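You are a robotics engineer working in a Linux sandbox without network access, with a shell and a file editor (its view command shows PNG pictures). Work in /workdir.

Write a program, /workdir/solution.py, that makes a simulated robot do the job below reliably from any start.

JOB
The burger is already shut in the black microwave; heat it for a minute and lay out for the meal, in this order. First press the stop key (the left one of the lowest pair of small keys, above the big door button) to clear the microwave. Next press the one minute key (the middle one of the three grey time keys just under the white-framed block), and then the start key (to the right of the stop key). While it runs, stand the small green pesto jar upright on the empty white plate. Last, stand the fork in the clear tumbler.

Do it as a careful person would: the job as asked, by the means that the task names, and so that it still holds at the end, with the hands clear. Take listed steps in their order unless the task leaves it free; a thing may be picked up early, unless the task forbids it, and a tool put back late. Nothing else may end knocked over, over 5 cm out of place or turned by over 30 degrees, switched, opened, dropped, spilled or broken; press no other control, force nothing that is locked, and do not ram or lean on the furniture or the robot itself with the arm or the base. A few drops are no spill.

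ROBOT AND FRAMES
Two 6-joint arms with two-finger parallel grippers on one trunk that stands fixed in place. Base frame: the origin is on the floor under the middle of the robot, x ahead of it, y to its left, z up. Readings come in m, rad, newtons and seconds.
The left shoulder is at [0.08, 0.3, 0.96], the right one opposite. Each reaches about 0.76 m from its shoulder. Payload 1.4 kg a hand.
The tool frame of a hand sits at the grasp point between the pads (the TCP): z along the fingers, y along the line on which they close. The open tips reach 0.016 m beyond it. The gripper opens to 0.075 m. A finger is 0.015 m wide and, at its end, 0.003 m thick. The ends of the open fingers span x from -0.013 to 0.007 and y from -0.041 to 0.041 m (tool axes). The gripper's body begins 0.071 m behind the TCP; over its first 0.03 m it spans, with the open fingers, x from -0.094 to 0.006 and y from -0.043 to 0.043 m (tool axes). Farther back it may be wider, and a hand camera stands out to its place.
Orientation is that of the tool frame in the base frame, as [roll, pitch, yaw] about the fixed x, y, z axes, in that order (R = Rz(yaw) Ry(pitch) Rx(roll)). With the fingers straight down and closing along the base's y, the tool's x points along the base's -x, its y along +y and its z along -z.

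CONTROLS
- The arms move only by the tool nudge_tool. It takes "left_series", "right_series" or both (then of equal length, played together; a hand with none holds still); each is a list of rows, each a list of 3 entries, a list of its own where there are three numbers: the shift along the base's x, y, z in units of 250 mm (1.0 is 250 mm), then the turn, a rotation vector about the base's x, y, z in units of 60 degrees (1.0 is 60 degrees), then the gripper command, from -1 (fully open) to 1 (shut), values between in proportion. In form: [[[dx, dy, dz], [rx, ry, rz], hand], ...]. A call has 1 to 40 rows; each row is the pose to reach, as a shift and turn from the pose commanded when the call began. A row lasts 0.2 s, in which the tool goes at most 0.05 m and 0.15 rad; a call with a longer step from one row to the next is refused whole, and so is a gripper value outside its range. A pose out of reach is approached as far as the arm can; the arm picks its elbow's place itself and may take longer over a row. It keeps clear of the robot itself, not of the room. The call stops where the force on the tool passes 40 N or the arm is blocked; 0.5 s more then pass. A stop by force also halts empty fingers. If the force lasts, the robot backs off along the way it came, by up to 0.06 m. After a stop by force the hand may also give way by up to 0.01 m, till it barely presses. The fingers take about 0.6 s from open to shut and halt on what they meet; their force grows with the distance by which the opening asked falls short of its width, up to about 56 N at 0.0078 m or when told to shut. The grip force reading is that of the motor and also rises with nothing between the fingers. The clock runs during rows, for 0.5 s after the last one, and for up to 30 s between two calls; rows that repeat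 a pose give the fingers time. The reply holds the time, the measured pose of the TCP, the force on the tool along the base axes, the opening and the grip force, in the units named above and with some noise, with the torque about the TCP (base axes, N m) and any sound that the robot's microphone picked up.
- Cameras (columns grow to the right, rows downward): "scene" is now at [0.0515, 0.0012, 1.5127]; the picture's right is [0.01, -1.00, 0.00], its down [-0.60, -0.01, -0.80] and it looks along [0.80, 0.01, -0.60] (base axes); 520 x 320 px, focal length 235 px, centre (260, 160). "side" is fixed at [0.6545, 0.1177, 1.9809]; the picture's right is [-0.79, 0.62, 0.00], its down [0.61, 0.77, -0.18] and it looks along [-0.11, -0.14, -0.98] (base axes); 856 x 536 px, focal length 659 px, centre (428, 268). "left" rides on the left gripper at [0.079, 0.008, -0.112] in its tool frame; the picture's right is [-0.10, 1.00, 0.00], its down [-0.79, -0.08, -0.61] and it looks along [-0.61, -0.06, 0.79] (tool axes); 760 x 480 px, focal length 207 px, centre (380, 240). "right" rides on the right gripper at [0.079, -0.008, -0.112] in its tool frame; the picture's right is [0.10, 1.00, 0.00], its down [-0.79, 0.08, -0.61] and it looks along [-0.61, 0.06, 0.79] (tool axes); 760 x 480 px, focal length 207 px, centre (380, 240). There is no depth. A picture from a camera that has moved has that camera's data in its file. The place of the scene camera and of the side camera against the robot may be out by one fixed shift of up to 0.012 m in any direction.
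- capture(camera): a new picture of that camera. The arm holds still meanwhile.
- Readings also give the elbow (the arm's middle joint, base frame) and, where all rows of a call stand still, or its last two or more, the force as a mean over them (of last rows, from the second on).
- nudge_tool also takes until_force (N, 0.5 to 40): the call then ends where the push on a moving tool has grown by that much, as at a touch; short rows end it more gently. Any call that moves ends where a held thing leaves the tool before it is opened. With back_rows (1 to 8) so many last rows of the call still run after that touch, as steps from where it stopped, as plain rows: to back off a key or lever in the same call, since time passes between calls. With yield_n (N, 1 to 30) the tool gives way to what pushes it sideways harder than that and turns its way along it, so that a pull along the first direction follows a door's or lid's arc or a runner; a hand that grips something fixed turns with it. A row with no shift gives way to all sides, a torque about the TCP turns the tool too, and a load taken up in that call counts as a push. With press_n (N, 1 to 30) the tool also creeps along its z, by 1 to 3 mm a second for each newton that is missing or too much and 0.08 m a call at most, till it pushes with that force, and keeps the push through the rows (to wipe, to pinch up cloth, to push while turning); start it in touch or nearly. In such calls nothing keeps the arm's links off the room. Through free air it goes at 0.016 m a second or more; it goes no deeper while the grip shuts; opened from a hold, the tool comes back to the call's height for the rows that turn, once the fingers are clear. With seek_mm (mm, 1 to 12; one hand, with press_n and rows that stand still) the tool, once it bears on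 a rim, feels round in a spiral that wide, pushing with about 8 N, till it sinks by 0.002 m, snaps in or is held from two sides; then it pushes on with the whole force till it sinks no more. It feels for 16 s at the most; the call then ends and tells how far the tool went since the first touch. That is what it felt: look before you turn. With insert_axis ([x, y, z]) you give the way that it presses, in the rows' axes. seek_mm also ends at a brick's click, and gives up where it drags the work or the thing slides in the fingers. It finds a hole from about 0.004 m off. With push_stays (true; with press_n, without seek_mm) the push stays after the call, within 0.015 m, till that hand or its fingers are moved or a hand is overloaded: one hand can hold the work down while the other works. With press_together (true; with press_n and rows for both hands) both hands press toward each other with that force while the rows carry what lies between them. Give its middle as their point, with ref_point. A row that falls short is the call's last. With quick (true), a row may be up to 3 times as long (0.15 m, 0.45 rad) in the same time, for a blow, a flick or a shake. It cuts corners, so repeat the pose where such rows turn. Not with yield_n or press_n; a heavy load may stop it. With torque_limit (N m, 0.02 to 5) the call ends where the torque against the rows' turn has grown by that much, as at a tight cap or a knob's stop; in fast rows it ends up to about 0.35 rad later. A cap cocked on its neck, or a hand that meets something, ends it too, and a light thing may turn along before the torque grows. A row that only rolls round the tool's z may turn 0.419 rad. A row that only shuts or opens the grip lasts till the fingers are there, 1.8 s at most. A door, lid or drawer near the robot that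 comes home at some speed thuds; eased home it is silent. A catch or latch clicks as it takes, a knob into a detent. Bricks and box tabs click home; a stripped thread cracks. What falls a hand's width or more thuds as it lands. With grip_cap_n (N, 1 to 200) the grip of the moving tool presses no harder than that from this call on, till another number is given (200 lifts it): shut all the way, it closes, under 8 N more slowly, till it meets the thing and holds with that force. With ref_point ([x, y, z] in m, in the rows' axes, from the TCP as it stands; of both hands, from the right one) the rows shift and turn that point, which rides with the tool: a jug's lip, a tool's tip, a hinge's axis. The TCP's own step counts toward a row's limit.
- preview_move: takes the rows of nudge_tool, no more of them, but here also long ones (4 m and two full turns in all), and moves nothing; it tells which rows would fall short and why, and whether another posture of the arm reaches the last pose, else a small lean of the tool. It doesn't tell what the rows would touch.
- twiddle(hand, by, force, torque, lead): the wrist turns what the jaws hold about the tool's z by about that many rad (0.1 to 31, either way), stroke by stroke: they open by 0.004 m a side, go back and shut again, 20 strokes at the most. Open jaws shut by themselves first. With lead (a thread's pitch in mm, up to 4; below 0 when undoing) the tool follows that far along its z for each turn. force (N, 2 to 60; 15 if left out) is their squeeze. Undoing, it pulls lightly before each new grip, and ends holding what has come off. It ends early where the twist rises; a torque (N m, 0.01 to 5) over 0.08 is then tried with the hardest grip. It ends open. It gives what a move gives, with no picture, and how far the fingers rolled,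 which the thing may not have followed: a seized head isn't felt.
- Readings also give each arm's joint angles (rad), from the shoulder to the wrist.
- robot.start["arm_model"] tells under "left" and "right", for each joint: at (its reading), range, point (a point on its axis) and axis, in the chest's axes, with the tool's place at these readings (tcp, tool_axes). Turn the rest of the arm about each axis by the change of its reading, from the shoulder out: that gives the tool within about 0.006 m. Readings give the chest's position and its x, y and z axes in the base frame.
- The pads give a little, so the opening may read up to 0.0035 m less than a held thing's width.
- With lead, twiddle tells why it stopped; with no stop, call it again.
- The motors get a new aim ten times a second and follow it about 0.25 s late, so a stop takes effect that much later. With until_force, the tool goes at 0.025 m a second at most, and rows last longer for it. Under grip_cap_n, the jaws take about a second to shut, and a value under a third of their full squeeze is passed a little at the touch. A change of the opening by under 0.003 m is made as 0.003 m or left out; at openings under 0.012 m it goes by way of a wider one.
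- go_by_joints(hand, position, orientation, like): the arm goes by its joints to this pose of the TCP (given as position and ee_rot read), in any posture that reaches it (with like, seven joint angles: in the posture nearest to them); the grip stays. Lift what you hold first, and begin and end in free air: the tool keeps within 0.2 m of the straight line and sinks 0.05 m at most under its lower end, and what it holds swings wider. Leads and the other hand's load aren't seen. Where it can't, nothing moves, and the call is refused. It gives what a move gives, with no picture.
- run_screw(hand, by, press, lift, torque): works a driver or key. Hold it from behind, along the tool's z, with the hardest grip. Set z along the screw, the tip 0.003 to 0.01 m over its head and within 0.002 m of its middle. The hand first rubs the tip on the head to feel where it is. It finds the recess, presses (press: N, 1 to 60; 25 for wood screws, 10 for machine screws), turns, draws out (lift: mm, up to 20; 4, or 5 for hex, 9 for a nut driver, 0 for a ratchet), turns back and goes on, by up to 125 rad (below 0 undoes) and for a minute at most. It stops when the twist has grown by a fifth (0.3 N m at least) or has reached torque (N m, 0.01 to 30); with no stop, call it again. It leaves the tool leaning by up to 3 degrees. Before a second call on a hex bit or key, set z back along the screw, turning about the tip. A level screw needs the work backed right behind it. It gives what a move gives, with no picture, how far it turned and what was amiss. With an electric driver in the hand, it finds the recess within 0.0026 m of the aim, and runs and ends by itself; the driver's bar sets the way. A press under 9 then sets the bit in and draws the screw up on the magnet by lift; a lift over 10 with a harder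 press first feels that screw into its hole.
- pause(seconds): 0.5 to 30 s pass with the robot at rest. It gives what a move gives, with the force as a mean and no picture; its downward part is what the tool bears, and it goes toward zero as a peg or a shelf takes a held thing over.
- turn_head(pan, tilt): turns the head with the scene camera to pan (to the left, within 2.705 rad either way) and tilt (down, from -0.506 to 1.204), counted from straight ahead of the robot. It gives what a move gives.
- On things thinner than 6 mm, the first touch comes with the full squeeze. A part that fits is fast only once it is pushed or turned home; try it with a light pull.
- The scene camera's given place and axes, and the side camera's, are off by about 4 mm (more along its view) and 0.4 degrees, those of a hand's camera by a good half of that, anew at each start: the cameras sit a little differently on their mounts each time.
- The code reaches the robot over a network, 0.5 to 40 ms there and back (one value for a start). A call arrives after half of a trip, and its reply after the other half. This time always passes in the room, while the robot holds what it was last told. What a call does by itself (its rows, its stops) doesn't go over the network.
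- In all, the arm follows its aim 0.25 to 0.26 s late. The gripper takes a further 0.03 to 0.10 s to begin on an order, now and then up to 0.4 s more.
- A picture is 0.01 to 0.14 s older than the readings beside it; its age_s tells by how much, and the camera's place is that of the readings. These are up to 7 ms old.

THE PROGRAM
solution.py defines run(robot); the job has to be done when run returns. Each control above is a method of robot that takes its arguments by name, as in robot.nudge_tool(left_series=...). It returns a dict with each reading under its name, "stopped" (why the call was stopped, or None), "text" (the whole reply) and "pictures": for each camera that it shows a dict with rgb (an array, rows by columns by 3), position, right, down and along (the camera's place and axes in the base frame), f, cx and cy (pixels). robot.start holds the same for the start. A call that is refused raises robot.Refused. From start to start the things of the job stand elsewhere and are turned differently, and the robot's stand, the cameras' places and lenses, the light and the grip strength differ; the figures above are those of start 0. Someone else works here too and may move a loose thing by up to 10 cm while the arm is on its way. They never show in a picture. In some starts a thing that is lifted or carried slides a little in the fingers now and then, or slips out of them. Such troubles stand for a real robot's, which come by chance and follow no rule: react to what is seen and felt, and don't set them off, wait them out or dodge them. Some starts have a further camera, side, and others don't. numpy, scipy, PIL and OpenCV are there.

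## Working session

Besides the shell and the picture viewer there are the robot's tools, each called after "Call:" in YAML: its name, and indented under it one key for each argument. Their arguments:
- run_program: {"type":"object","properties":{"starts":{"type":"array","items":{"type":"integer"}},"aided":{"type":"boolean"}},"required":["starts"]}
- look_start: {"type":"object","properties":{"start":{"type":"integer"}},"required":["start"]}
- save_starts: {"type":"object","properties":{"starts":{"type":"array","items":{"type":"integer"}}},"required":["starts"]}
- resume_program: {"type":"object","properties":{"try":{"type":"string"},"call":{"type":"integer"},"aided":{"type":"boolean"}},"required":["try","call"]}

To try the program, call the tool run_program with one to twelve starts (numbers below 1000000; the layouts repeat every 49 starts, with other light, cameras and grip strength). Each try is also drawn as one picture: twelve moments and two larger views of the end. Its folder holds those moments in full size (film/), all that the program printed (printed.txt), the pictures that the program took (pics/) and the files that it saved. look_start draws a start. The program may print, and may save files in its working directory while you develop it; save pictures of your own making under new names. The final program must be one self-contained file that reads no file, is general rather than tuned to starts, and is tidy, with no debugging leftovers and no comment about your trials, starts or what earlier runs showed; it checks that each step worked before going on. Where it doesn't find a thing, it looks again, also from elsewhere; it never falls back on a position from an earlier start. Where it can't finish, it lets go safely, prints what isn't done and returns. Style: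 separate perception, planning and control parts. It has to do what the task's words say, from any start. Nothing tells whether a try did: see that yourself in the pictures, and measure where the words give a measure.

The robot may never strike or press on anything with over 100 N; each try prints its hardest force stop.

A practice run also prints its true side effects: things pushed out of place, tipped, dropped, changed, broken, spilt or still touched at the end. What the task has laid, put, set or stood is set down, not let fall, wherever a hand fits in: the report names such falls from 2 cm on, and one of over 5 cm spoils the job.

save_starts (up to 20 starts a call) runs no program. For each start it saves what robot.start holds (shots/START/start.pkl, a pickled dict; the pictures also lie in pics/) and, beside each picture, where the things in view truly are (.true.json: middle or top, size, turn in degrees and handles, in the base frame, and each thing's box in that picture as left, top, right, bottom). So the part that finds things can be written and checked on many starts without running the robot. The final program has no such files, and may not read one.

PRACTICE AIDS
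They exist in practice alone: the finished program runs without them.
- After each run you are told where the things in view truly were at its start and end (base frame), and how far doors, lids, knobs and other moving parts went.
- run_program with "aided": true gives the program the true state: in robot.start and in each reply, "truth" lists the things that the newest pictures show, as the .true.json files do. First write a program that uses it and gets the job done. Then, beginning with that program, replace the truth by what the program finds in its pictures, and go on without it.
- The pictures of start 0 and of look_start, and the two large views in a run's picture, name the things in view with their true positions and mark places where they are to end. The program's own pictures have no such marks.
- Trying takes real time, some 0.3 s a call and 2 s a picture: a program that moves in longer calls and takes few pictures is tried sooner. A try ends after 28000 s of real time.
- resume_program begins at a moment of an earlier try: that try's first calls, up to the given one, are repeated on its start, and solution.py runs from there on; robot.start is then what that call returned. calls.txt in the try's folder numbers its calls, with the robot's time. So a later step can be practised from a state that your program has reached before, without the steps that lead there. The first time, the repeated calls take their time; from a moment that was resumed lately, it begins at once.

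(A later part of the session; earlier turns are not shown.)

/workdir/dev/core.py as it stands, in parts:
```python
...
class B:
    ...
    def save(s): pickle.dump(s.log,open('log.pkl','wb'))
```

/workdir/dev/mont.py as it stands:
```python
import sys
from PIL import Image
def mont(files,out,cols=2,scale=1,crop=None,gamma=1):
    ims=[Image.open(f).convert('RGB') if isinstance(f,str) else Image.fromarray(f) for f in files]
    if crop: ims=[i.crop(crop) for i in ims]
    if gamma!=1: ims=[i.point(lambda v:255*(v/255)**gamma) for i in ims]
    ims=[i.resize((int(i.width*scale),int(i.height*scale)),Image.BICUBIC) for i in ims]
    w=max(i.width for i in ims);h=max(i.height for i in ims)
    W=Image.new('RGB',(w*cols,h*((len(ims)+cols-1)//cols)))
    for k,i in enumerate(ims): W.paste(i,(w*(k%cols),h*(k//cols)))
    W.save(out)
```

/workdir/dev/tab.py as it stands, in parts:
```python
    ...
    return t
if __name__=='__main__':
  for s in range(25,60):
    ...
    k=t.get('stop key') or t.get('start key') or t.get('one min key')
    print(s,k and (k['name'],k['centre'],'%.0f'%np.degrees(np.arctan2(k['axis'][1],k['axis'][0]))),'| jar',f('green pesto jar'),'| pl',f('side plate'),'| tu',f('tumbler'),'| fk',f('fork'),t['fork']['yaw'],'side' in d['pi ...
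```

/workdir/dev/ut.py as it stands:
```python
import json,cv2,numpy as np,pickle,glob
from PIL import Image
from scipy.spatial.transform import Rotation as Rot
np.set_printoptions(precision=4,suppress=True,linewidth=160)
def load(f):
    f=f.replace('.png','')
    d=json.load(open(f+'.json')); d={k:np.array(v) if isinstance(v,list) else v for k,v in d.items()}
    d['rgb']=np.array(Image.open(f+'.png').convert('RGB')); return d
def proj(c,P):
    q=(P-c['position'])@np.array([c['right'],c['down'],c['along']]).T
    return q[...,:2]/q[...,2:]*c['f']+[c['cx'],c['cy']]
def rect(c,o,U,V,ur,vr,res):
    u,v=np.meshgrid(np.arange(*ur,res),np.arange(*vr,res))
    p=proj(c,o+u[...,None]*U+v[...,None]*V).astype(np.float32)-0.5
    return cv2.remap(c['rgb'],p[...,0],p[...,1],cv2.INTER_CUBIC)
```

View /workdir/m1.png

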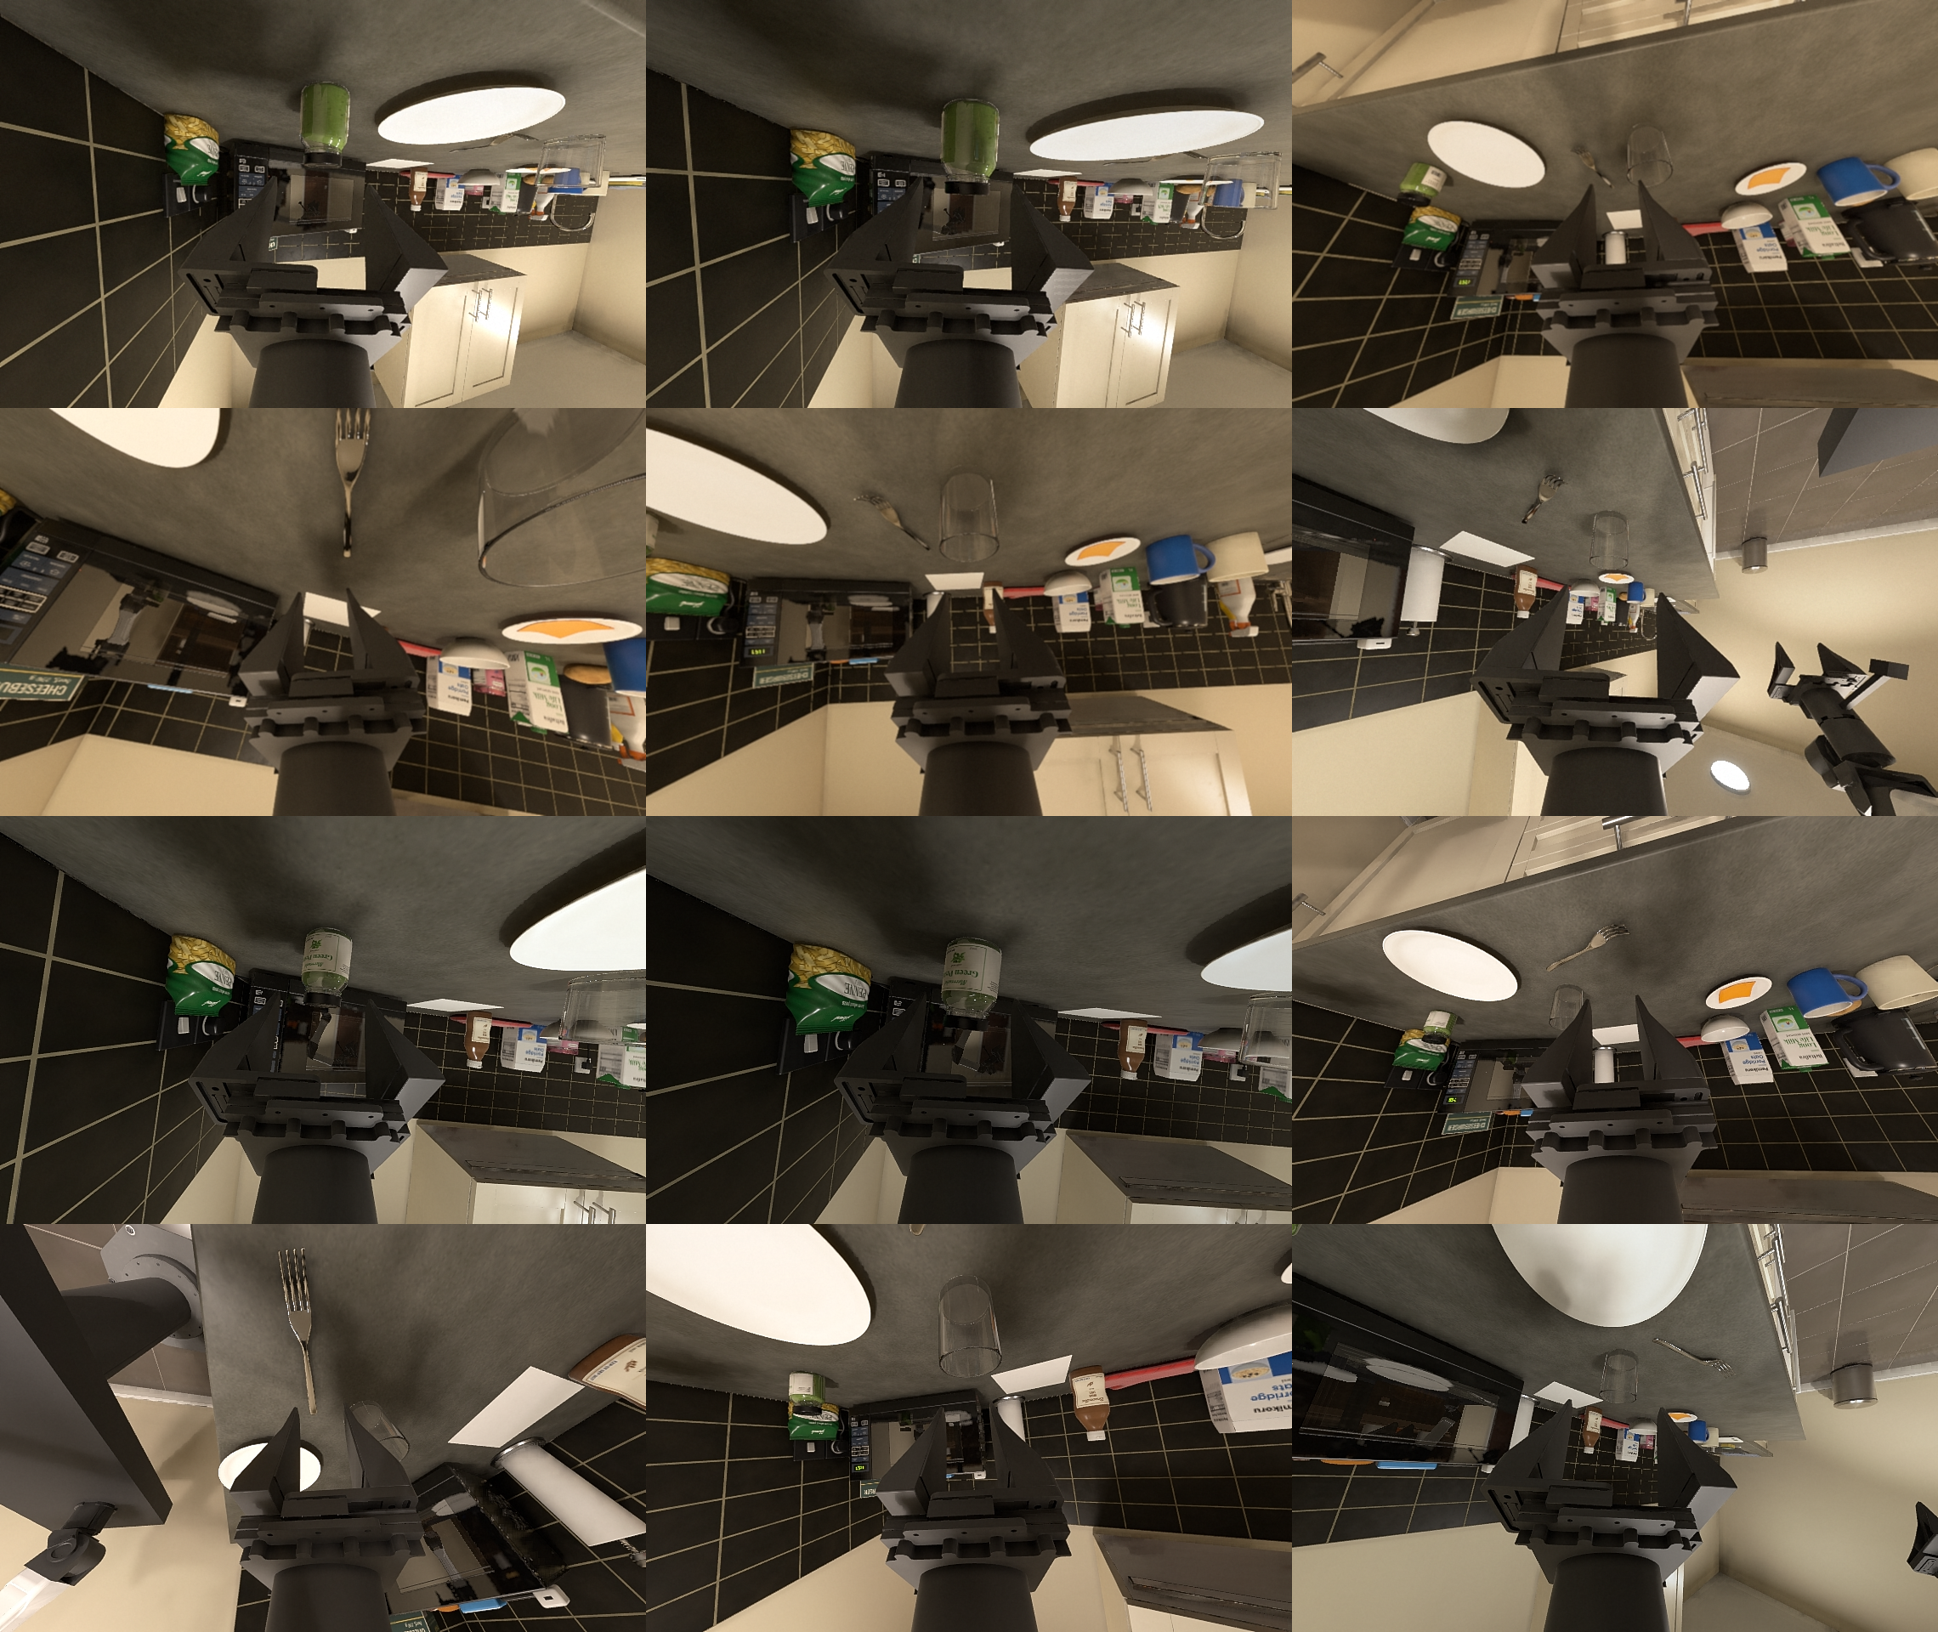

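```bash
cd /workdir/dev; cat > t1.py <<'E'
from ut import *
from mont import mont
import sys; sys.path.insert(0,'.')
import os
ims=[]
for s in (1,4,18,33):
    L=pickle.load(open(f'../runs/006_start{s}/log.pkl','rb'))
    T={x['name']:x for l in L for x in (l['truth'] or [])}
    f=T['fork']; c=np.array(f['centre']); a=np.radians(f['yaw']); U=np.array([np.cos(a),np.sin(a),0]); V=np.array([-U[1],U[0],0])
    g=lambda tag,cam:{k:np.array(v) if k!='f' else v for k,v in [l for l in L if l['tag']==tag and l['cam']==cam][0]['pic'].items()}
    ims.append(rect(g('fork hover','left'),c,U,V,(-.125,.125),(-.035,.035),.0003))
    ims.append(rect(g('left survey','left'),c,U,np.array([0,0,-1.]),(-.125,.125),(-.035,.035),.0003))
mont(ims,'../m1.png',2,1,gamma=.7)
ims=[]
for s in (1,4,18,33):
    L=pickle.load(open(f'../runs/006_start{s}/log.pkl','rb'))
    T={x['name']:x for l in L for x in (l['truth'] or [])}
    g=lambda tag,cam:{k:np.array(v) if k!='f' else v for k,v in [l for l in L if l['tag']==tag and l['cam']==cam][0]['pic'].items()}
    for n,p in (('green pesto jar',g('jar near','right')),('tumbler',g('tumbler left','left'))):
        c=np.array(T[n]['centre']); d=c-p['position']; d[2]=0; d/=np.linalg.norm(d)
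        ims.append(rect(p,c,np.array([d[1],-d[0],0]),np.array([0,0,-1.]),(-.06,.06),(-.08,.09),.0005))
mont(ims,'../m2.png',8,1,gamma=.6)
mont(['../m1.png','../m2.png'],'../m1.png',1)
im=Image.open('../m1.png'); im.crop((0,0,im.width,936+340)).save('../m1.png')
E
python t1.py
```

```text
(no output)
```

View /workdir/m1.png

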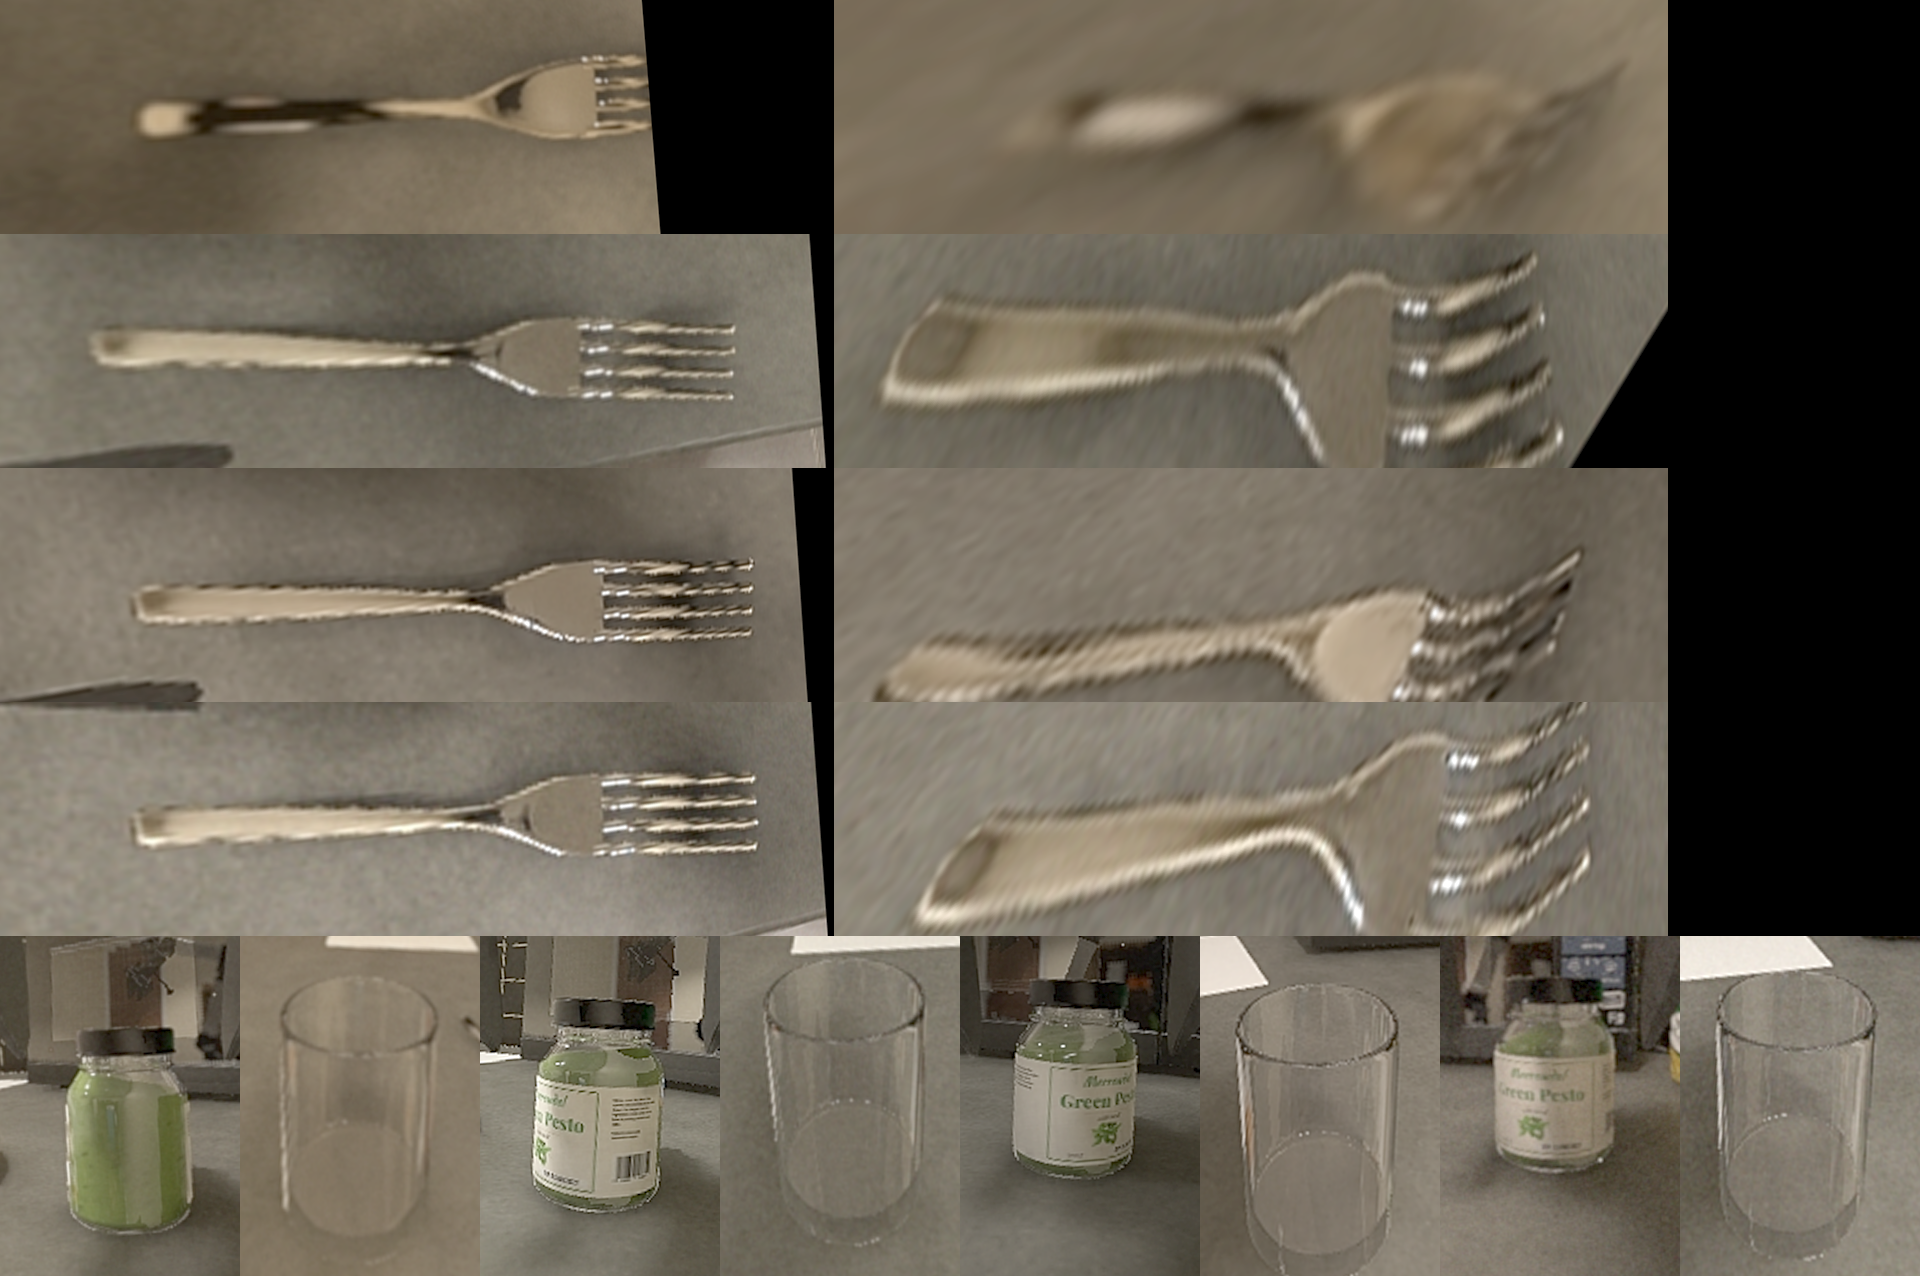

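```bash
mkdir -p /workdir/src; cd /workdir/src; cat > a_head.py <<'E'
"""Heat the burger for a minute, stand the pesto jar on the plate and the fork in the tumbler.

The file has four parts: geometry, perception (pictures to places), planning (places to hand
poses and paths) and control (the moves, and the steps of the job with their checks).
Lengths are in metres unless a name or comment says mm; headings and pitches are in degrees.
"""
from dataclasses import dataclass
from functools import cached_property

import cv2
import numpy as np
from scipy.optimize import least_squares
from scipy.spatial.transform import Rotation

# ======================================================================================
# Geometry
# ======================================================================================

UP = np.array([0.0, 0.0, 1.0])
COUNTER = 0.90          # height of the counter top
PLATE_FLOOR = 0.009     # of the plate's flat middle, over the counter
TUMBLER_FLOOR = 0.013
TUMBLER_RIM = 0.092
FORK_LENGTH = 0.195
FINGERTIP = 0.016       # beyond the TCP
FULL_OPENING = 0.075


def turn(vector):
    return Rotation.from_rotvec(vector).as_matrix()


def turn_between(first, second):
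    return Rotation.from_matrix(second @ np.swapaxes(first, -1, -2)).as_rotvec()


def level(heading):
    """The level unit vector with this heading."""
    return np.array([np.cos(np.radians(heading)), np.sin(np.radians(heading)), 0.0])


def heading_of(vector):
    return np.degrees(np.arctan2(vector[..., 1], vector[..., 0]))


def at_height(place, z):
    return np.array([place[0], place[1], z])


def apart(first, second):
    """Distance as seen from above."""
    return np.linalg.norm((first - second)[..., :2], axis=-1)


def tool_axes(heading, pitch, roll=0.0):
    """Fingers toward the heading and pitched down; at roll 0 the camera is under them."""
    return Rotation.from_euler("ZYZ", [heading, 90 + pitch, roll], degrees=True).as_matrix()


E
cat > b_things.py <<'E'
# ======================================================================================
# Perception: pictures
# ======================================================================================

def blur(image, sigma):
    return cv2.GaussianBlur(image, (0, 0), sigma)


def ramp(values, low, high):
    return np.clip((values - low) / (high - low), 0, 1)


def edge_field(channels, floor=4.0):
    """Direction of edges and thin lines as a doubled angle, of length 1 where they are clear."""
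    across, down = (cv2.Sobel(channels, cv2.CV_32F, *axis) for axis in ((1, 0), (0, 1)))
    xx, xy, yy = (blur((a * b).sum(axis=2), 0.7) for a, b in ((across, across), (across, down), (down, down)))
    strength = xx + yy
    return np.dstack([yy - xx, -2 * xy]) / (strength + floor * np.median(strength[::3, ::3]) + 1e-4)[..., None]


class View:
    """A picture with its pinhole camera. That of a hand may be tilted about `pivot`, its TCP."""

    def __init__(self, picture, pivot=None):
        self.rgb = np.asarray(picture["rgb"], np.float32)
        self.grey = self.rgb.mean(axis=2)
        self.position = np.array(picture["position"], float)
        self.axes = np.array([picture["right"], picture["down"], picture["along"]], float)
        self.focal = float(picture["f"])
        self.centre = np.array([picture["cx"], picture["cy"]]) - 0.5
        self.pivot = pivot
        self.free = np.ones(self.grey.shape, np.float32)    # 0 where the robot hides the room

    def project(self, points):
        local = (points - self.position) @ self.axes.T
        return local[..., :2] / np.maximum(local[..., 2:], 1e-3) * self.focal + self.centre

    def ray(self, pixel):
        return (np.asarray(pixel) - self.centre) / self.focal @ self.axes[:2] + self.axes[2]

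    def sample(self, image, points, border=cv2.BORDER_CONSTANT):
        return cv2.remap(image, self.project(points).astype(np.float32), None, cv2.INTER_LINEAR, borderMode=border)

    def hide(self, points):
        """Takes the space spanned by these points out of the picture."""
        pixels = np.clip(self.project(points), -3000, 3000).round().astype(np.int32)
        cv2.fillConvexPoly(self.free, cv2.convexHull(pixels), 0)

    @cached_property
    def shades(self):
        """Log brightness and a softer green against blue."""
        logs = np.log(self.rgb + 12)
        return np.dstack([blur(np.log(self.grey + 12), 0.6), 0.5 * blur(logs[..., 1] - logs[..., 2], 1.0)])

    @cached_property
    def edges(self):
        return edge_field(self.shades) * self.free[..., None]

    @cached_property
    def colours(self):
        """How white, black, green and not white each pixel is, judged against the counter."""
        counter = counter_grid(*WORK_AREA, 0.01)
        seen = self.sample(self.free, counter) > 0.99
        grey = np.median(self.sample(self.rgb, counter)[seen], axis=0) if seen.any() else self.rgb.mean(axis=(0, 1))
        red, green, blue = np.moveaxis((blur(self.rgb, 0.6) + 6) / (grey + 6), 2, 0)
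        white = ramp(np.minimum(red, blue), 1.3, 1.7)
        maps = dict(white=white, not_white=1 - white, black=ramp(green, 0.7, 0.45),
                    green=ramp(np.log(green / blue), 0.1, 0.3) * ramp(np.log(green / red), 0.0, 0.08))
        return {name: (image * self.free).astype(np.float32) for name, image in maps.items()}


# ======================================================================================
# Perception: jar, plate, tumbler and fork
# ======================================================================================

WORK_AREA = (np.array([0.26, -0.50]), np.array([0.76, 0.52]))   # what the arms reach of a counter


def counter_grid(low, high, step, z=COUNTER):
    x, y = np.meshgrid(np.arange(low[0], high[0], step), np.arange(low[1], high[1], step))
    return np.dstack([x, y, np.full(x.shape, z)])


@dataclass
class Sighting:
    place: np.ndarray       # the middle of the thing's foot
    heading: float
    score: float


@dataclass
class Shape:
    """How a thing looks: lines (n x 3) that show as edges, and (colour, weight, points), in mm."""
    lines: list
    patches: tuple = ()

    @cached_property
    def strokes(self):
        points = np.vstack([(line[1:] + line[:-1]) / 2 for line in self.lines])
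        return points / 1000, (points + 0.1 * np.vstack([np.diff(line, axis=0) for line in self.lines])) / 1000

    def match(self, view, places, turns):
        """Scores up to 1 for the thing at each of these places, turned by these matrices."""
        def placed(points):
            return places[:, None] + points @ np.swapaxes(turns, -1, -2)

        points, ahead = (view.project(placed(stroke)).astype(np.float32) for stroke in self.strokes)
        field = cv2.remap(view.edges, points, None, cv2.INTER_LINEAR)
        x, y = np.moveaxis(ahead - points, 2, 0)
        edges = (field[..., 0] * (x * x - y * y) + field[..., 1] * 2 * x * y) / (x * x + y * y + 1e-9)
        score = edges.mean(axis=1) * (1 - sum(weight for _, weight, _ in self.patches))
        for colour, weight, patch in self.patches:
            score += weight * view.sample(view.colours[colour], placed(patch / 1000)).mean(axis=1)
        return score


def arc(radius, z, count, half_angle=180.0):
    """Points of a level circle, about the side (-x) that faces the camera."""
    angles = np.radians(np.linspace(-half_angle, half_angle, count))
    return np.c_[-radius * np.cos(angles), radius * np.sin(angles), np.full(count, z)]


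def flanks(profile, count, distance):
    """The two outlines of a round thing with this (radius, z) profile, seen from that far."""
    radii, heights = np.array(profile, float).T
    z = np.linspace(heights[0], heights[-1], count)
    radius = np.interp(z, heights, radii)
    inward = np.minimum(radius / (1000 * distance), 0.7)
    return [np.c_[-radius * inward, side * radius * np.sqrt(1 - inward ** 2), z] for side in (-1, 1)]


def jar_shape(distance):
    lines = flanks([(29.5, 4), (29.5, 58), (25, 67)], 15, distance) + flanks([(25.5, 77), (25.5, 88)], 4, distance)
    lines += [arc(28.5, 1, 13, 75), arc(25.5, 89, 15), arc(25.5, 76, 8, 70)]
    lid = np.vstack([arc(25.5, 82, 5, 50), arc(22, 87, 4, 45)])
    return Shape(lines, [("green", 0.25, arc(27, 62, 9, 60)), ("black", 0.15, lid)])


def plate_shape(distance):
    inside = np.vstack([arc(88, 17, 16), arc(55, 9, 10)])
    return Shape([arc(99.5, 19, 49)], [("white", 0.3, inside), ("not_white", 0.2, arc(112, 19, 24))])


def tumbler_shape(distance):
    return Shape(flanks([(35.5, 8), (39, 84)], 13, distance) + [arc(39, 92, 45), arc(35, 0, 9, 70)])


FORK_SPINE = np.array([     # along, half width, height (mm), from the handle's end to the tines' tips
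    (-97, 5.0, 3), (-88, 5.5, 3), (-27, 4.2, 8), (0, 3.2, 11), (14, 3.0, 11), (21, 4.8, 10), (30, 9.5, 7),
    (38, 11.8, 5), (50, 12.0, 3), (65, 11.5, 5), (80, 11.0, 11), (97, 10.5, 21)])


def fork_shape():
    def line(start, end, count, share):
        along = np.linspace(start, end, count)
        width, z = (np.interp(along, FORK_SPINE[:, 0], column) for column in FORK_SPINE.T[1:])
        return np.c_[along, share * width, z]

    lines = [line(-96, 97, 40, side) for side in (-1, 1)] + [line(52, 97, 7, side / 3) for side in (-1, 1)]
    return Shape(lines + [np.c_[np.full(4, -97.5), np.linspace(-4, 4, 4), np.full(4, 3)]])


def fit_shape(view, shape, place, heading, spread, swing=0.0):
    """Fine fit from a rough place, by a cloud of trials that shrinks round the best ones.

    The unknowns are the place, the heading (free by about `swing` degrees) and, for a hand's
    camera, how far the hand truly lies above and tilted against its readings.
    """
    loose = 0.0 if view.pivot is None else 1.0
    pivot = place if view.pivot is None else view.pivot
    scale = np.array([spread, spread, 0.005 * loose, 0.045 * loose, 0.045 * loose, swing])

    def scores(trials):
        values = trials * scale
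        tilts = turn(values[:, 3:] * [1, 1, 0])
        places = pivot + (tilts @ (place + values[:, :3] - pivot)[..., None])[..., 0]
        return shape.match(view, places, tilts @ turn(np.radians(heading + values[:, 5:]) * UP))

    random = np.random.default_rng(0)
    mean, cover = np.zeros(6), np.eye(6)
    for count in (1200, 600) + (250,) * 12 if loose else (300,) + (100,) * 5:
        trials = random.multivariate_normal(mean, cover, count)
        merit = scores(trials) - 0.004 * (trials[:, 2:5] ** 2).sum(axis=1)
        best = trials[np.argsort(merit)[-25:]]
        mean, cover = best.mean(axis=0), 1.3 * np.cov(best.T) + 0.2 * cover
    return Sighting(place + (mean * scale)[:3], heading + mean[5] * swing, float(scores(mean[None])[0]))


def search_area(near, reach):
    return WORK_AREA if near is None else (near[:2] - reach, near[:2] + reach)


def best_spots(scores, places, count, gap):
    """Indices of the highest scores that lie at least `gap` apart."""
    scores, found = scores.copy(), []
    for _ in range(count):
        found.append(scores.argmax())
        scores[apart(places, places[found[-1]]) < gap] = -1
    return found


def find_round(view, make_shape, near=None, reach=0.13, z=COUNTER):
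    """The best match for an upright round thing that stands at height z."""
    places = counter_grid(*search_area(near, reach), 0.005, z).reshape(-1, 3)
    facing = turn(np.radians(heading_of(places - view.position))[:, None] * UP)
    shape = make_shape(apart(places, view.position).mean())
    scores = np.concatenate([shape.match(view, places[i:i + 1000], facing[i:i + 1000])
                             for i in range(0, len(places), 1000)])
    fits = [fit_shape(view, make_shape(apart(place, view.position)), place, heading_of(place - view.position), 0.006)
            for place in places[best_spots(scores, places, 2, 0.025)]]
    return max(fits, key=lambda fit: fit.score)


def find_fork(view, near=None, reach=0.13, z=COUNTER):
    """The best match for the fork lying flat; its heading points to the tines."""
    step, half = 0.002, 50
    low, high = search_area(near, reach)
    grid = counter_grid(low - half * step, high + half * step, step, z + 0.007)
    shades = view.sample(view.shades, grid, cv2.BORDER_REPLICATE)
    free = view.sample(view.free, grid)
    field = edge_field(cv2.GaussianBlur(shades, (0, 0), 0.7), 8.0) * cv2.erode(free, np.ones((5, 5)))[..., None]
    places = grid[half:-half, half:-half].reshape(-1, 3) - 0.007 * UP
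    x, y = np.mgrid[-half:half + 1, -half:half + 1][::-1]
    headings, scores = np.arange(0, 180, 5.0), []
    for heading in np.radians(headings):
        along, across = x * np.cos(heading) + y * np.sin(heading), y * np.cos(heading) - x * np.sin(heading)
        bar = (np.abs(along) < half - 1) * (np.exp(-(across / 3.5) ** 2) - 0.35 * np.exp(-(across / 10) ** 2))
        aligned = (field @ [np.cos(2 * heading), np.sin(2 * heading)]).astype(np.float32)
        scores.append(cv2.matchTemplate(aligned, bar.astype(np.float32), cv2.TM_CCORR).ravel())
    scores = np.array(scores)
    fits = [fit_shape(view, fork_shape(), places[spot], headings[scores[:, spot].argmax()] + flip, 0.006, 3.0)
            for spot in best_spots(scores.max(axis=0), places, 3, 0.04) for flip in (0, 180)]
    return max(fits, key=lambda fit: fit.score)


E
cd ../dev; cat > t_scene.py <<'E'
import os,sys,pickle,time,json,glob
src=open('../src/a_head.py').read()+open('../src/b_things.py').read()
exec(src)
np.set_printoptions(precision=1,suppress=True,linewidth=200)
def truth(s):
    t={}
    for f in glob.glob(f'../shots/{s}/pics/*.true.json'):
        for x in json.load(open(f))['things']: t[x['name']]=x
    return t
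def report(v,T,near=False):
    out=''
    for n,f in (('green pesto jar',jar_shape),('side plate',plate_shape),('tumbler',tumbler_shape),('fork',None)):
        if n not in T: out+=' | --'.ljust(28); continue
        t=time.time(); c=np.array(T[n]['centre']); nr=c if near else None
        r=find_round(v,f,nr) if f else find_fork(v,nr)
        e=(r.place-c)[:2]*1000
        out+=' | %.2f %4.0f %4.0f%s'%(r.score,*e,'' if f else ' %4.0f'%((r.heading-T[n]['yaw']+180)%360-180))+('!' if np.hypot(*e)>30 else ' ')+'%.1fs'%(time.time()-t)
    return out
if __name__=='__main__':
  for s in (1,4,18,33):
    L=pickle.load(open(f'../runs/006_start{s}/log.pkl','rb'))
    T={x['name']:x for l in L for x in (l['truth'] or [])}
    for l in L:
        if l['cam']=='scene': print(s,l['tag'].ljust(12),report(View(l['pic']),T))
E
python t_scene.py
```

```text
1 survey        | 0.68   13  -12 0.7s | 0.96   10  -11 0.5s | 0.35  172 -812!0.5s | 0.67 -233 -226   73!1.1s
1 surveyL       | 0.71   14   -9 0.5s | 0.97   12   -8 0.5s | 0.30  -30 -268!0.4s | 0.67  -58 -649  -18!0.6s
1 surveyR       | 0.71   10  -14 0.5s | 0.98    7  -13 0.4s | 0.51    5  -13 0.5s | 0.72 -234 -342 -103!0.5s
1 panel start   | 0.69   12  -11 0.4s | 0.97   10  -10 0.5s | 0.30  -40 -377!0.5s | 0.64 -231 -377 -103!0.6s
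1 jar near      | 0.36   13  -10 0.5s | 0.97   10  -11 0.5s | 0.30  -40 -377!0.4s | 0.69 -231 -281 -104!0.5s
1 over tumbler  | 0.67   12  -12 0.6s | 0.96   10  -10 0.5s | 0.31  -29 -799!0.5s | 0.64 -231 -334 -103!0.6s
4 survey        | 0.81   14    3 0.6s | 0.98   13    4 0.5s | 0.39   10    9 0.4s | 0.69  -45 -420  -10!0.7s
4 surveyL       | 0.83   12    4 0.4s | 0.98   13    3 0.4s | 0.35    9   10 0.4s | 0.72  -48 -131  -10!0.6s
4 surveyR       | 0.83   16    0 0.6s | 0.98   13    3 0.4s | 0.61   10    6 0.4s | 0.68  -44 -550   -9!0.6s
4 panel start   | 0.82   14    2 0.5s | 0.98   13    4 0.3s | 0.40   10    8 0.3s | 0.71  -45 -387  -10!0.5s
4 jar near      | 0.38  248 -306!0.3s | 0.98   13    4 0.3s | 0.42    9    8 0.3s | 0.69  -46 -422  -10!0.4s
4 over tumbler  | 0.81   14    2 0.4s | 0.98   13    4 0.3s | 0.37   11    8 0.3s | 0.71  -45 -358  -10!0.5s
18 survey        | 0.79    6  -12 0.4s | 0.96    3   -8 0.5s | 0.31    3 -419!0.4s | 0.54 -125 -431  -19!0.8s
18 surveyL       | 0.81    7  -13 0.4s | 0.97    4   -8 0.3s | 0.34   -3 -415!0.3s | 0.71 -125  188  -19!0.6s
18 surveyR       | 0.79    4  -11 0.5s | 0.95    2   -8 0.4s | 0.38   -0   -6 0.5s | 0.60 -125 -460  -19!0.7s
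18 panel start   | 0.79    6  -12 0.5s | 0.96    3   -8 0.5s | 0.30 -183 -219!0.3s | 0.54 -125 -426  -19!0.5s
18 jar near      | 0.24   57  -96!0.5s | 0.96    3   -8 0.5s | 0.30 -168 -115!0.5s | 0.54 -125 -423  -19!0.6s
18 over tumbler  | 0.78    6  -12 0.6s | 0.96    3   -8 0.5s | 0.31  158  298!0.5s | 0.65  180  222 -144!0.4s
33 survey        | 0.76   -5    5 0.4s | 0.99   -5    4 0.3s | 0.37   -9 -518!0.3s | 0.66  -75 -395  -12!0.7s
33 surveyL       | 0.82  -10    9 0.3s | 0.99   -8    6 0.3s | 0.36  216 -601!0.3s | 0.70  -75 -244  -13!0.5s
33 surveyR       | 0.76    1    1 0.3s | 0.99   -1    0 0.3s | 0.55   -3   -0 0.3s | 0.74  -72 -490  -12!0.6s
33 panel start   | 0.59   -5    8 0.4s | 0.99   -5    4 0.3s | 0.33  -69 -240!0.3s | 0.69  -73 -268  -13!0.6s
33 jar near      | 0.40  215 -149!0.5s | 0.99   -5    4 0.4s | 0.33  -68 -239!0.5s | 0.71  -74 -170  -12!0.7s
33 over tumbler  | 0.76   -5    5 0.4s | 0.99   -5    4 0.3s | 0.37   -9 -518!0.3s | 0.70  -74 -178  -12!0.4s
```

```bash
cd /workdir/dev; cat > t1.py <<'E'
from t_scene import *
from mont import mont
ims=[]
for s in (1,4,18,33):
    L=pickle.load(open(f'../runs/006_start{s}/log.pkl','rb'))
    T={x['name']:x for l in L for x in (l['truth'] or [])}
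    for tag in ('survey','surveyR'):
        v=View([l for l in L if l['tag']==tag][0]['pic'])
        c=v.project(np.array(T['tumbler']['centre'])).astype(int)
        sl=np.s_[c[1]-32:c[1]+32,max(0,c[0]-40):c[0]+40]
        g=v.grey[sl]; g=np.clip((g/np.median(g)-1)*300+128,0,255).astype(np.uint8)
        e=v.edges[sl]; h=np.dstack([(np.arctan2(e[...,1],e[...,0])+np.pi)/np.pi*90,np.full(g.shape,255),np.hypot(e[...,0],e[...,1])*255]).astype(np.uint8)
        ims+= [np.dstack([g]*3),cv2.cvtColor(h,cv2.COLOR_HSV2RGB)]
mont(ims,'../m1.png',4,4)
E
python t1.py
```

```text
(no output)
```

View /workdir/m1.png

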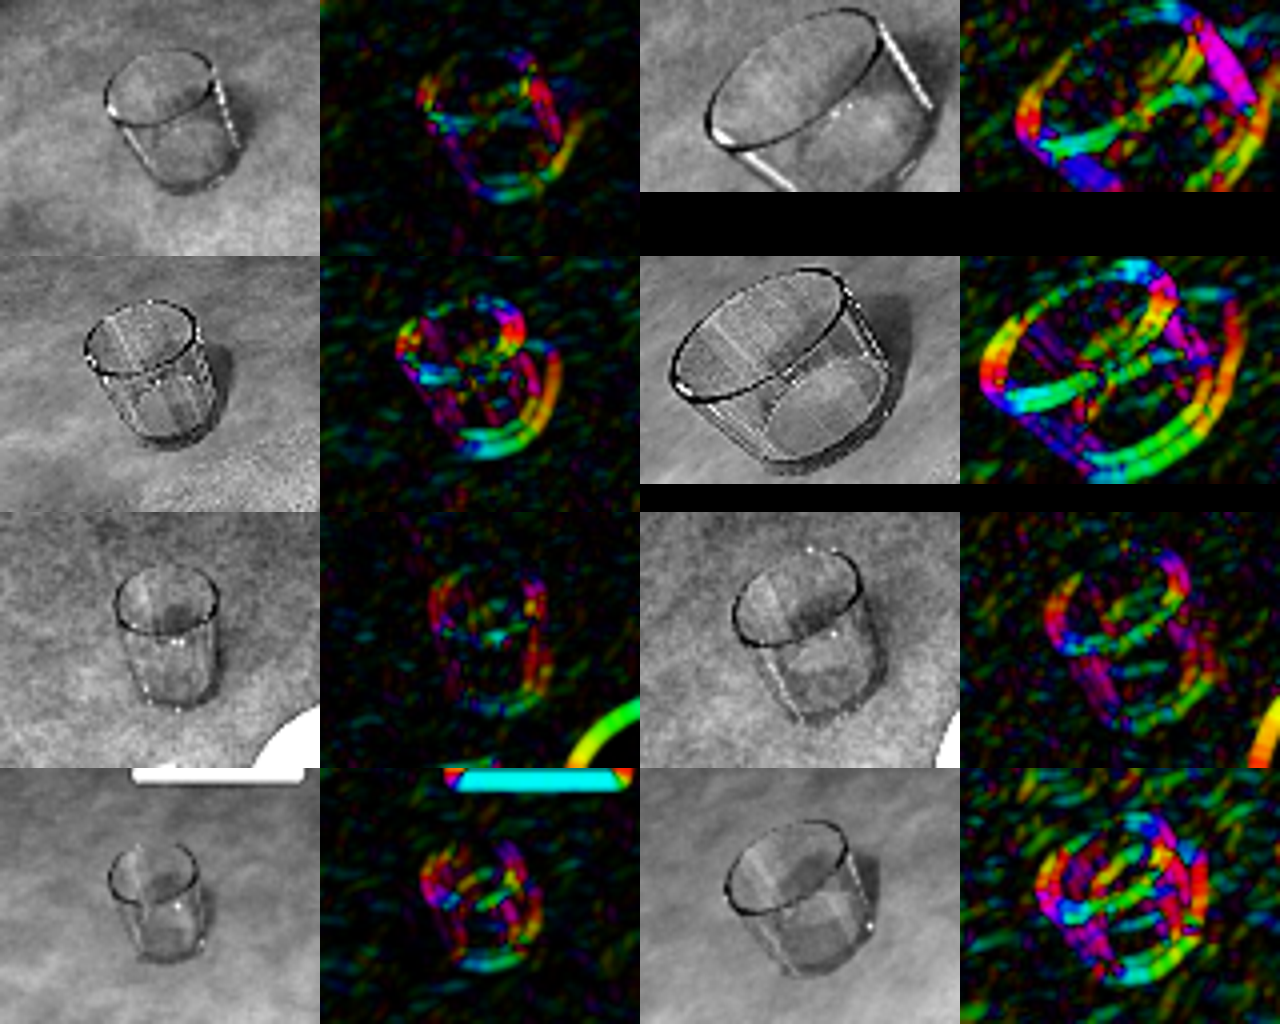

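```bash
cd /workdir/src; python - <<'E'
s=open('b_things.py').read()
s=s.replace('''def edge_field(channels, floor=4.0):
    """Direction of edges and thin lines as a doubled angle, of length 1 where they are clear."""
''','''def edge_field(channels, floor=5.0):
    """Direction of edges as a doubled angle, of length 1 where they stand clear of the grain."""
''').replace('''/ (strength + floor * np.median(strength[::3, ::3]) + 1e-4)[..., None]
''','''/ (strength + floor * np.percentile(strength[::3, ::3], 30) + 1e-4)[..., None]


def line_field(shade):
    """The same for thin dark lines; along bright ones it is negative."""
    xx, xy, yy = (cv2.Sobel(shade, cv2.CV_32F, *order) for order in ((2, 0), (1, 1), (0, 2)))
    strength = np.hypot(yy - xx, 2 * xy)
    return np.dstack([yy - xx, -2 * xy]) / np.hypot(strength, 4 * np.percentile(strength[::3, ::3], 30) + 1e-2)[..., None]
''')
s=s.replace('''    @cached_property
    def colours(self):''','''    @cached_property
    def dark_lines(self):
        return line_field(self.shades[..., 0]) * self.free[..., None]

    @cached_property
    def colours(self):''')
s=s.replace('''"""How white, black, green and not white each pixel is, judged against the counter."""''','''"""How white, black, green or plain each pixel is, judged against the counter."""''')
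s=s.replace('''        maps = dict(white=white, not_white=1 - white, black=ramp(green, 0.7, 0.45),
''','''        tint = blur(np.hypot(np.log(red / green), np.log(blue / green)), 1.0)
        plain = ramp(green, 0.45, 0.6) * ramp(green, 1.7, 1.4) * ramp(tint, 0.25, 0.12)
        maps = dict(white=white, not_white=1 - white, plain=plain, black=ramp(green, 0.7, 0.45),
''')
a=s.index('@dataclass\nclass Shape'); b=s.index('def arc(')
s=s[:a]+'''class Cue:
    """Lines (n x 3, in mm) of a thing that show in a picture as "edges" or as "dark_lines"."""

    def __init__(self, kind, weight, *lines):
        self.kind, self.weight = kind, weight
        self.points = np.vstack([line[1:] + line[:-1] for line in lines]) / 2000
        self.ahead = self.points + np.vstack([np.diff(line, axis=0) for line in lines]) / 10000

    def match(self, view, placed):
        pixels = view.project(placed(self.points)).astype(np.float32)
        field = cv2.remap(getattr(view, self.kind), pixels, None, cv2.INTER_LINEAR)
        x, y = np.moveaxis(view.project(placed(self.ahead)) - pixels, 2, 0)
        return ((field[..., 0] * (x * x - y * y) + field[..., 1] * 2 * x * y) / (x * x + y * y + 1e-9)).mean(axis=1)


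class Patch:
    """Points (in mm) on or round a thing that show in one of the picture's colours."""

    def __init__(self, colour, weight, *points):
        self.colour, self.weight, self.points = colour, weight, np.vstack(points) / 1000

    def match(self, view, placed):
        return view.sample(view.colours[self.colour], placed(self.points)).mean(axis=1)


def match_shape(view, shape, places, turns):
    """Scores up to 1 for a shape, a list of cues and patches, at each of these places and turns."""
    def placed(points):
        return places[:, None] + points @ np.swapaxes(turns, -1, -2)

    return sum(part.weight * part.match(view, placed) for part in shape)


'''+s[b:]
a=s.index('def jar_shape'); b=s.index('FORK_SPINE = ')
s=s[:a]+'''def jar_shape(distance):
    outline = Cue("edges", 0.6, *flanks([(29.5, 4), (29.5, 58), (25, 67)], 15, distance), arc(28.5, 1, 13, 75),
                  *flanks([(25.5, 77), (25.5, 88)], 4, distance), arc(25.5, 89, 15), arc(25.5, 76, 8, 70))
    return [outline, Patch("green", 0.25, arc(27, 62, 9, 60)), Patch("black", 0.15, arc(25.5, 82, 5, 50), arc(22, 87, 4, 45))]


def plate_shape(distance):
    return [Cue("edges", 0.5, arc(99.5, 19, 49)), Patch("white", 0.3, arc(88, 17, 16), arc(55, 9, 10)),
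            Patch("not_white", 0.2, arc(112, 19, 24))]


def tumbler_shape(distance):
    outline = Cue("edges", 0.35, *flanks([(35.5, 8), (39, 84)], 11, distance), arc(39, 92, 25), arc(35, 0, 9, 70))
    return [outline, Cue("dark_lines", 0.35, arc(38.5, 91, 41)),
            Patch("plain", 0.3, arc(28, 91, 9), arc(36, 60, 5, 60), arc(35, 25, 5, 60), arc(48, 0, 7, 100))]


'''+s[b:]
s=s.replace('''    return Shape(lines + [np.c_[np.full(4, -97.5), np.linspace(-4, 4, 4), np.full(4, 3)]])
''','''    end = np.c_[np.full(4, -97.5), np.linspace(-4, 4, 4), np.full(4, 3)]
    beside = [line(-96, 97, 12, side) + [0, 12 * side, 0] for side in (-1, 1)]
    beyond = [np.c_[along, np.zeros(3), np.full(3, z)] for along, z in (([-107, -115, -125], 3), ([110, 118, 128], 21))]
    return [Cue("edges", 0.7, *lines, end), Patch("bare", 0.15, *beside), Patch("bare", 0.15, *beyond)]
''')
s=s.replace('plain=plain, black=ramp(green, 0.7, 0.45),\n','plain=plain, black=ramp(green, 0.7, 0.45),\n                    bare=plain * ramp(np.linalg.norm(self.edges, axis=2), 0.8, 0.4),\n')
s=s.replace('shape.match(view, places, tilts','match_shape(view, shape, places, tilts').replace('shape.match(view, places[i:i + 1000]','match_shape(view, shape, places[i:i + 1000]')
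s=s.replace('''    free = view.sample(view.free, grid)
    field = edge_field(cv2.GaussianBlur(shades, (0, 0), 0.7), 8.0) * cv2.erode(free, np.ones((5, 5)))[..., None]
''','''    free = cv2.erode(view.sample(view.free, grid), np.ones((5, 5)))
    field = edge_field(blur(shades, 0.7), 12.0) * free[..., None]
    crowded = cv2.blur(1 - view.sample(view.colours["plain"], grid), (31, 31))
    field *= ramp(crowded, 0.35, 0.2)[..., None]
''')
open('b_things.py','w').write(s)
E
cd ../dev; python t_scene.py
```

```text
1 survey        | 0.74   13  -12 0.5s | 0.98   10  -11 0.5s | 0.59    8   -8 0.7s | 0.68 -230  -10  -96!1.3s
1 surveyL       | 0.77   14   -9 0.6s | 0.99   12   -8 0.5s | 0.57   10   -5 0.6s | 0.69 -229    9  -95!0.6s
1 surveyR       | 0.73   10  -14 0.5s | 0.99    7  -13 0.4s | 0.66    6  -11 0.6s | 0.63 -232 -508 -103!0.5s
1 panel start   | 0.73   12  -11 0.6s | 0.99   10  -11 0.5s | 0.60    8   -8 0.7s | 0.68 -229   -4  -96!0.8s
1 jar near      | 0.39   13  -10 0.5s | 0.99   10  -11 0.4s | 0.60    8   -9 0.8s | 0.67 -228  -16  -96!0.7s
1 over tumbler  | 0.71   12  -11 0.4s | 0.98   10  -10 0.4s | 0.51  100  131!0.6s | 0.63 -229   21   79!0.5s
4 survey        | 0.82   14    3 0.6s | 0.98   13    3 0.5s | 0.63   13    7 0.8s | 0.69  -44 -545   -9!0.9s
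4 surveyL       | 0.84   12    4 0.6s | 0.98   11    4 0.4s | 0.62   12    8 0.7s | 0.70  -46 -431  -10!0.7s
4 surveyR       | 0.84   16    0 0.6s | 0.98   14    3 0.4s | 0.65   12    6 0.7s | 0.69  -44 -543   -8!0.5s
4 panel start   | 0.83   14    2 0.4s | 0.98   13    4 0.4s | 0.62   13    7 0.6s | 0.68  -44 -456  168!0.6s
4 jar near      | 0.38  246 -307!0.5s | 0.98   14    4 0.5s | 0.63   13    7 0.7s | 0.70  -45 -487   -9!0.6s
4 over tumbler  | 0.82   14    2 0.5s | 0.98   12    3 0.3s | 0.56   13    7 0.4s | 0.67  -44 -545   -9!0.5s
18 survey        | 0.82    5  -12 0.5s | 0.98    3   -8 0.4s | 0.59    4   -7 0.6s | 0.63 -125 -497  -27!0.8s
18 surveyL       | 0.84    7  -13 0.6s | 0.99    4   -8 0.4s | 0.60    5   -6 0.7s | 0.66 -123   63  149!0.6s
18 surveyR       | 0.81    4  -11 0.6s | 0.97    3   -8 0.5s | 0.62    2   -7 0.7s | 0.67 -125 -458  -19!0.8s
18 panel start   | 0.83    6  -12 0.5s | 0.99    3   -8 0.4s | 0.57    4   -7 0.7s | 0.69 -125   83  155!0.6s
18 jar near      | 0.29   56  -95!0.5s | 0.98    3   -8 0.4s | 0.58    4   -7 0.6s | 0.63 -121  -65  -14!0.6s
18 over tumbler  | 0.82    6  -12 0.5s | 0.98    3   -8 0.5s | 0.51    8   -6 0.7s | 0.64 -125 -491  -27!0.7s
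33 survey        | 0.77   -5    5 0.5s | 0.99   -5    3 0.4s | 0.65   -6    0 0.5s | 0.66  -71 -361  168!0.6s
33 surveyL       | 0.84  -10    9 0.5s | 0.99   -7    6 0.4s | 0.59   -8    3 0.5s | 0.68  -74 -350  168!0.4s
33 surveyR       | 0.76    1    1 0.4s | 1.00   -1    0 0.3s | 0.76   -1   -1 0.5s | 0.54  -72 -618   -9!0.7s
33 panel start   | 0.60   -5    8 0.4s | 0.99   -5    4 0.4s | 0.65   -6    1 0.6s | 0.67  -71 -371  168!0.5s
33 jar near      | 0.33   31  -86!0.5s | 0.99   -5    3 0.3s | 0.60   -6    0 0.5s | 0.62  -75 -579  -19!0.7s
33 over tumbler  | 0.77   -5    5 0.5s | 0.99   -5    4 0.4s | 0.59   -3    0 0.5s | 0.64  263 -707   44!0.5s
```

```bash
cd /workdir/dev; cat > t1.py <<'E'
from t_scene import *
from mont import mont
ims=[]
def show(v):
    grid=counter_grid(np.array([.2,-.1]),np.array([.72,.5]),.002,.907)
    rgb=v.sample(v.rgb,grid)
    e=edge_field(blur(v.sample(v.shades,grid,cv2.BORDER_REPLICATE),.7),12.)
    h=np.dstack([(np.arctan2(e[...,1],e[...,0])+np.pi)/np.pi*90,np.full(e.shape[:2],255),np.hypot(e[...,0],e[...,1])*255]).astype(np.uint8)
    return [rgb.astype(np.uint8),cv2.cvtColor(h,cv2.COLOR_HSV2RGB),np.dstack([(255*v.sample(v.colours['plain'],grid)).astype(np.uint8)]*3)]
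for s in (1,4,18):
    L=pickle.load(open(f'../runs/006_start{s}/log.pkl','rb'))
    ims+=show(View(L[0]['pic']))
for s in (30,32,20): ims+=show(View(pickle.load(open(f'../shots/{s}/start.pkl','rb'))['pictures']['scene']))
mont(ims,'../m1.png',6,1.15)
E
python t1.py
```

```text
(no output)
```

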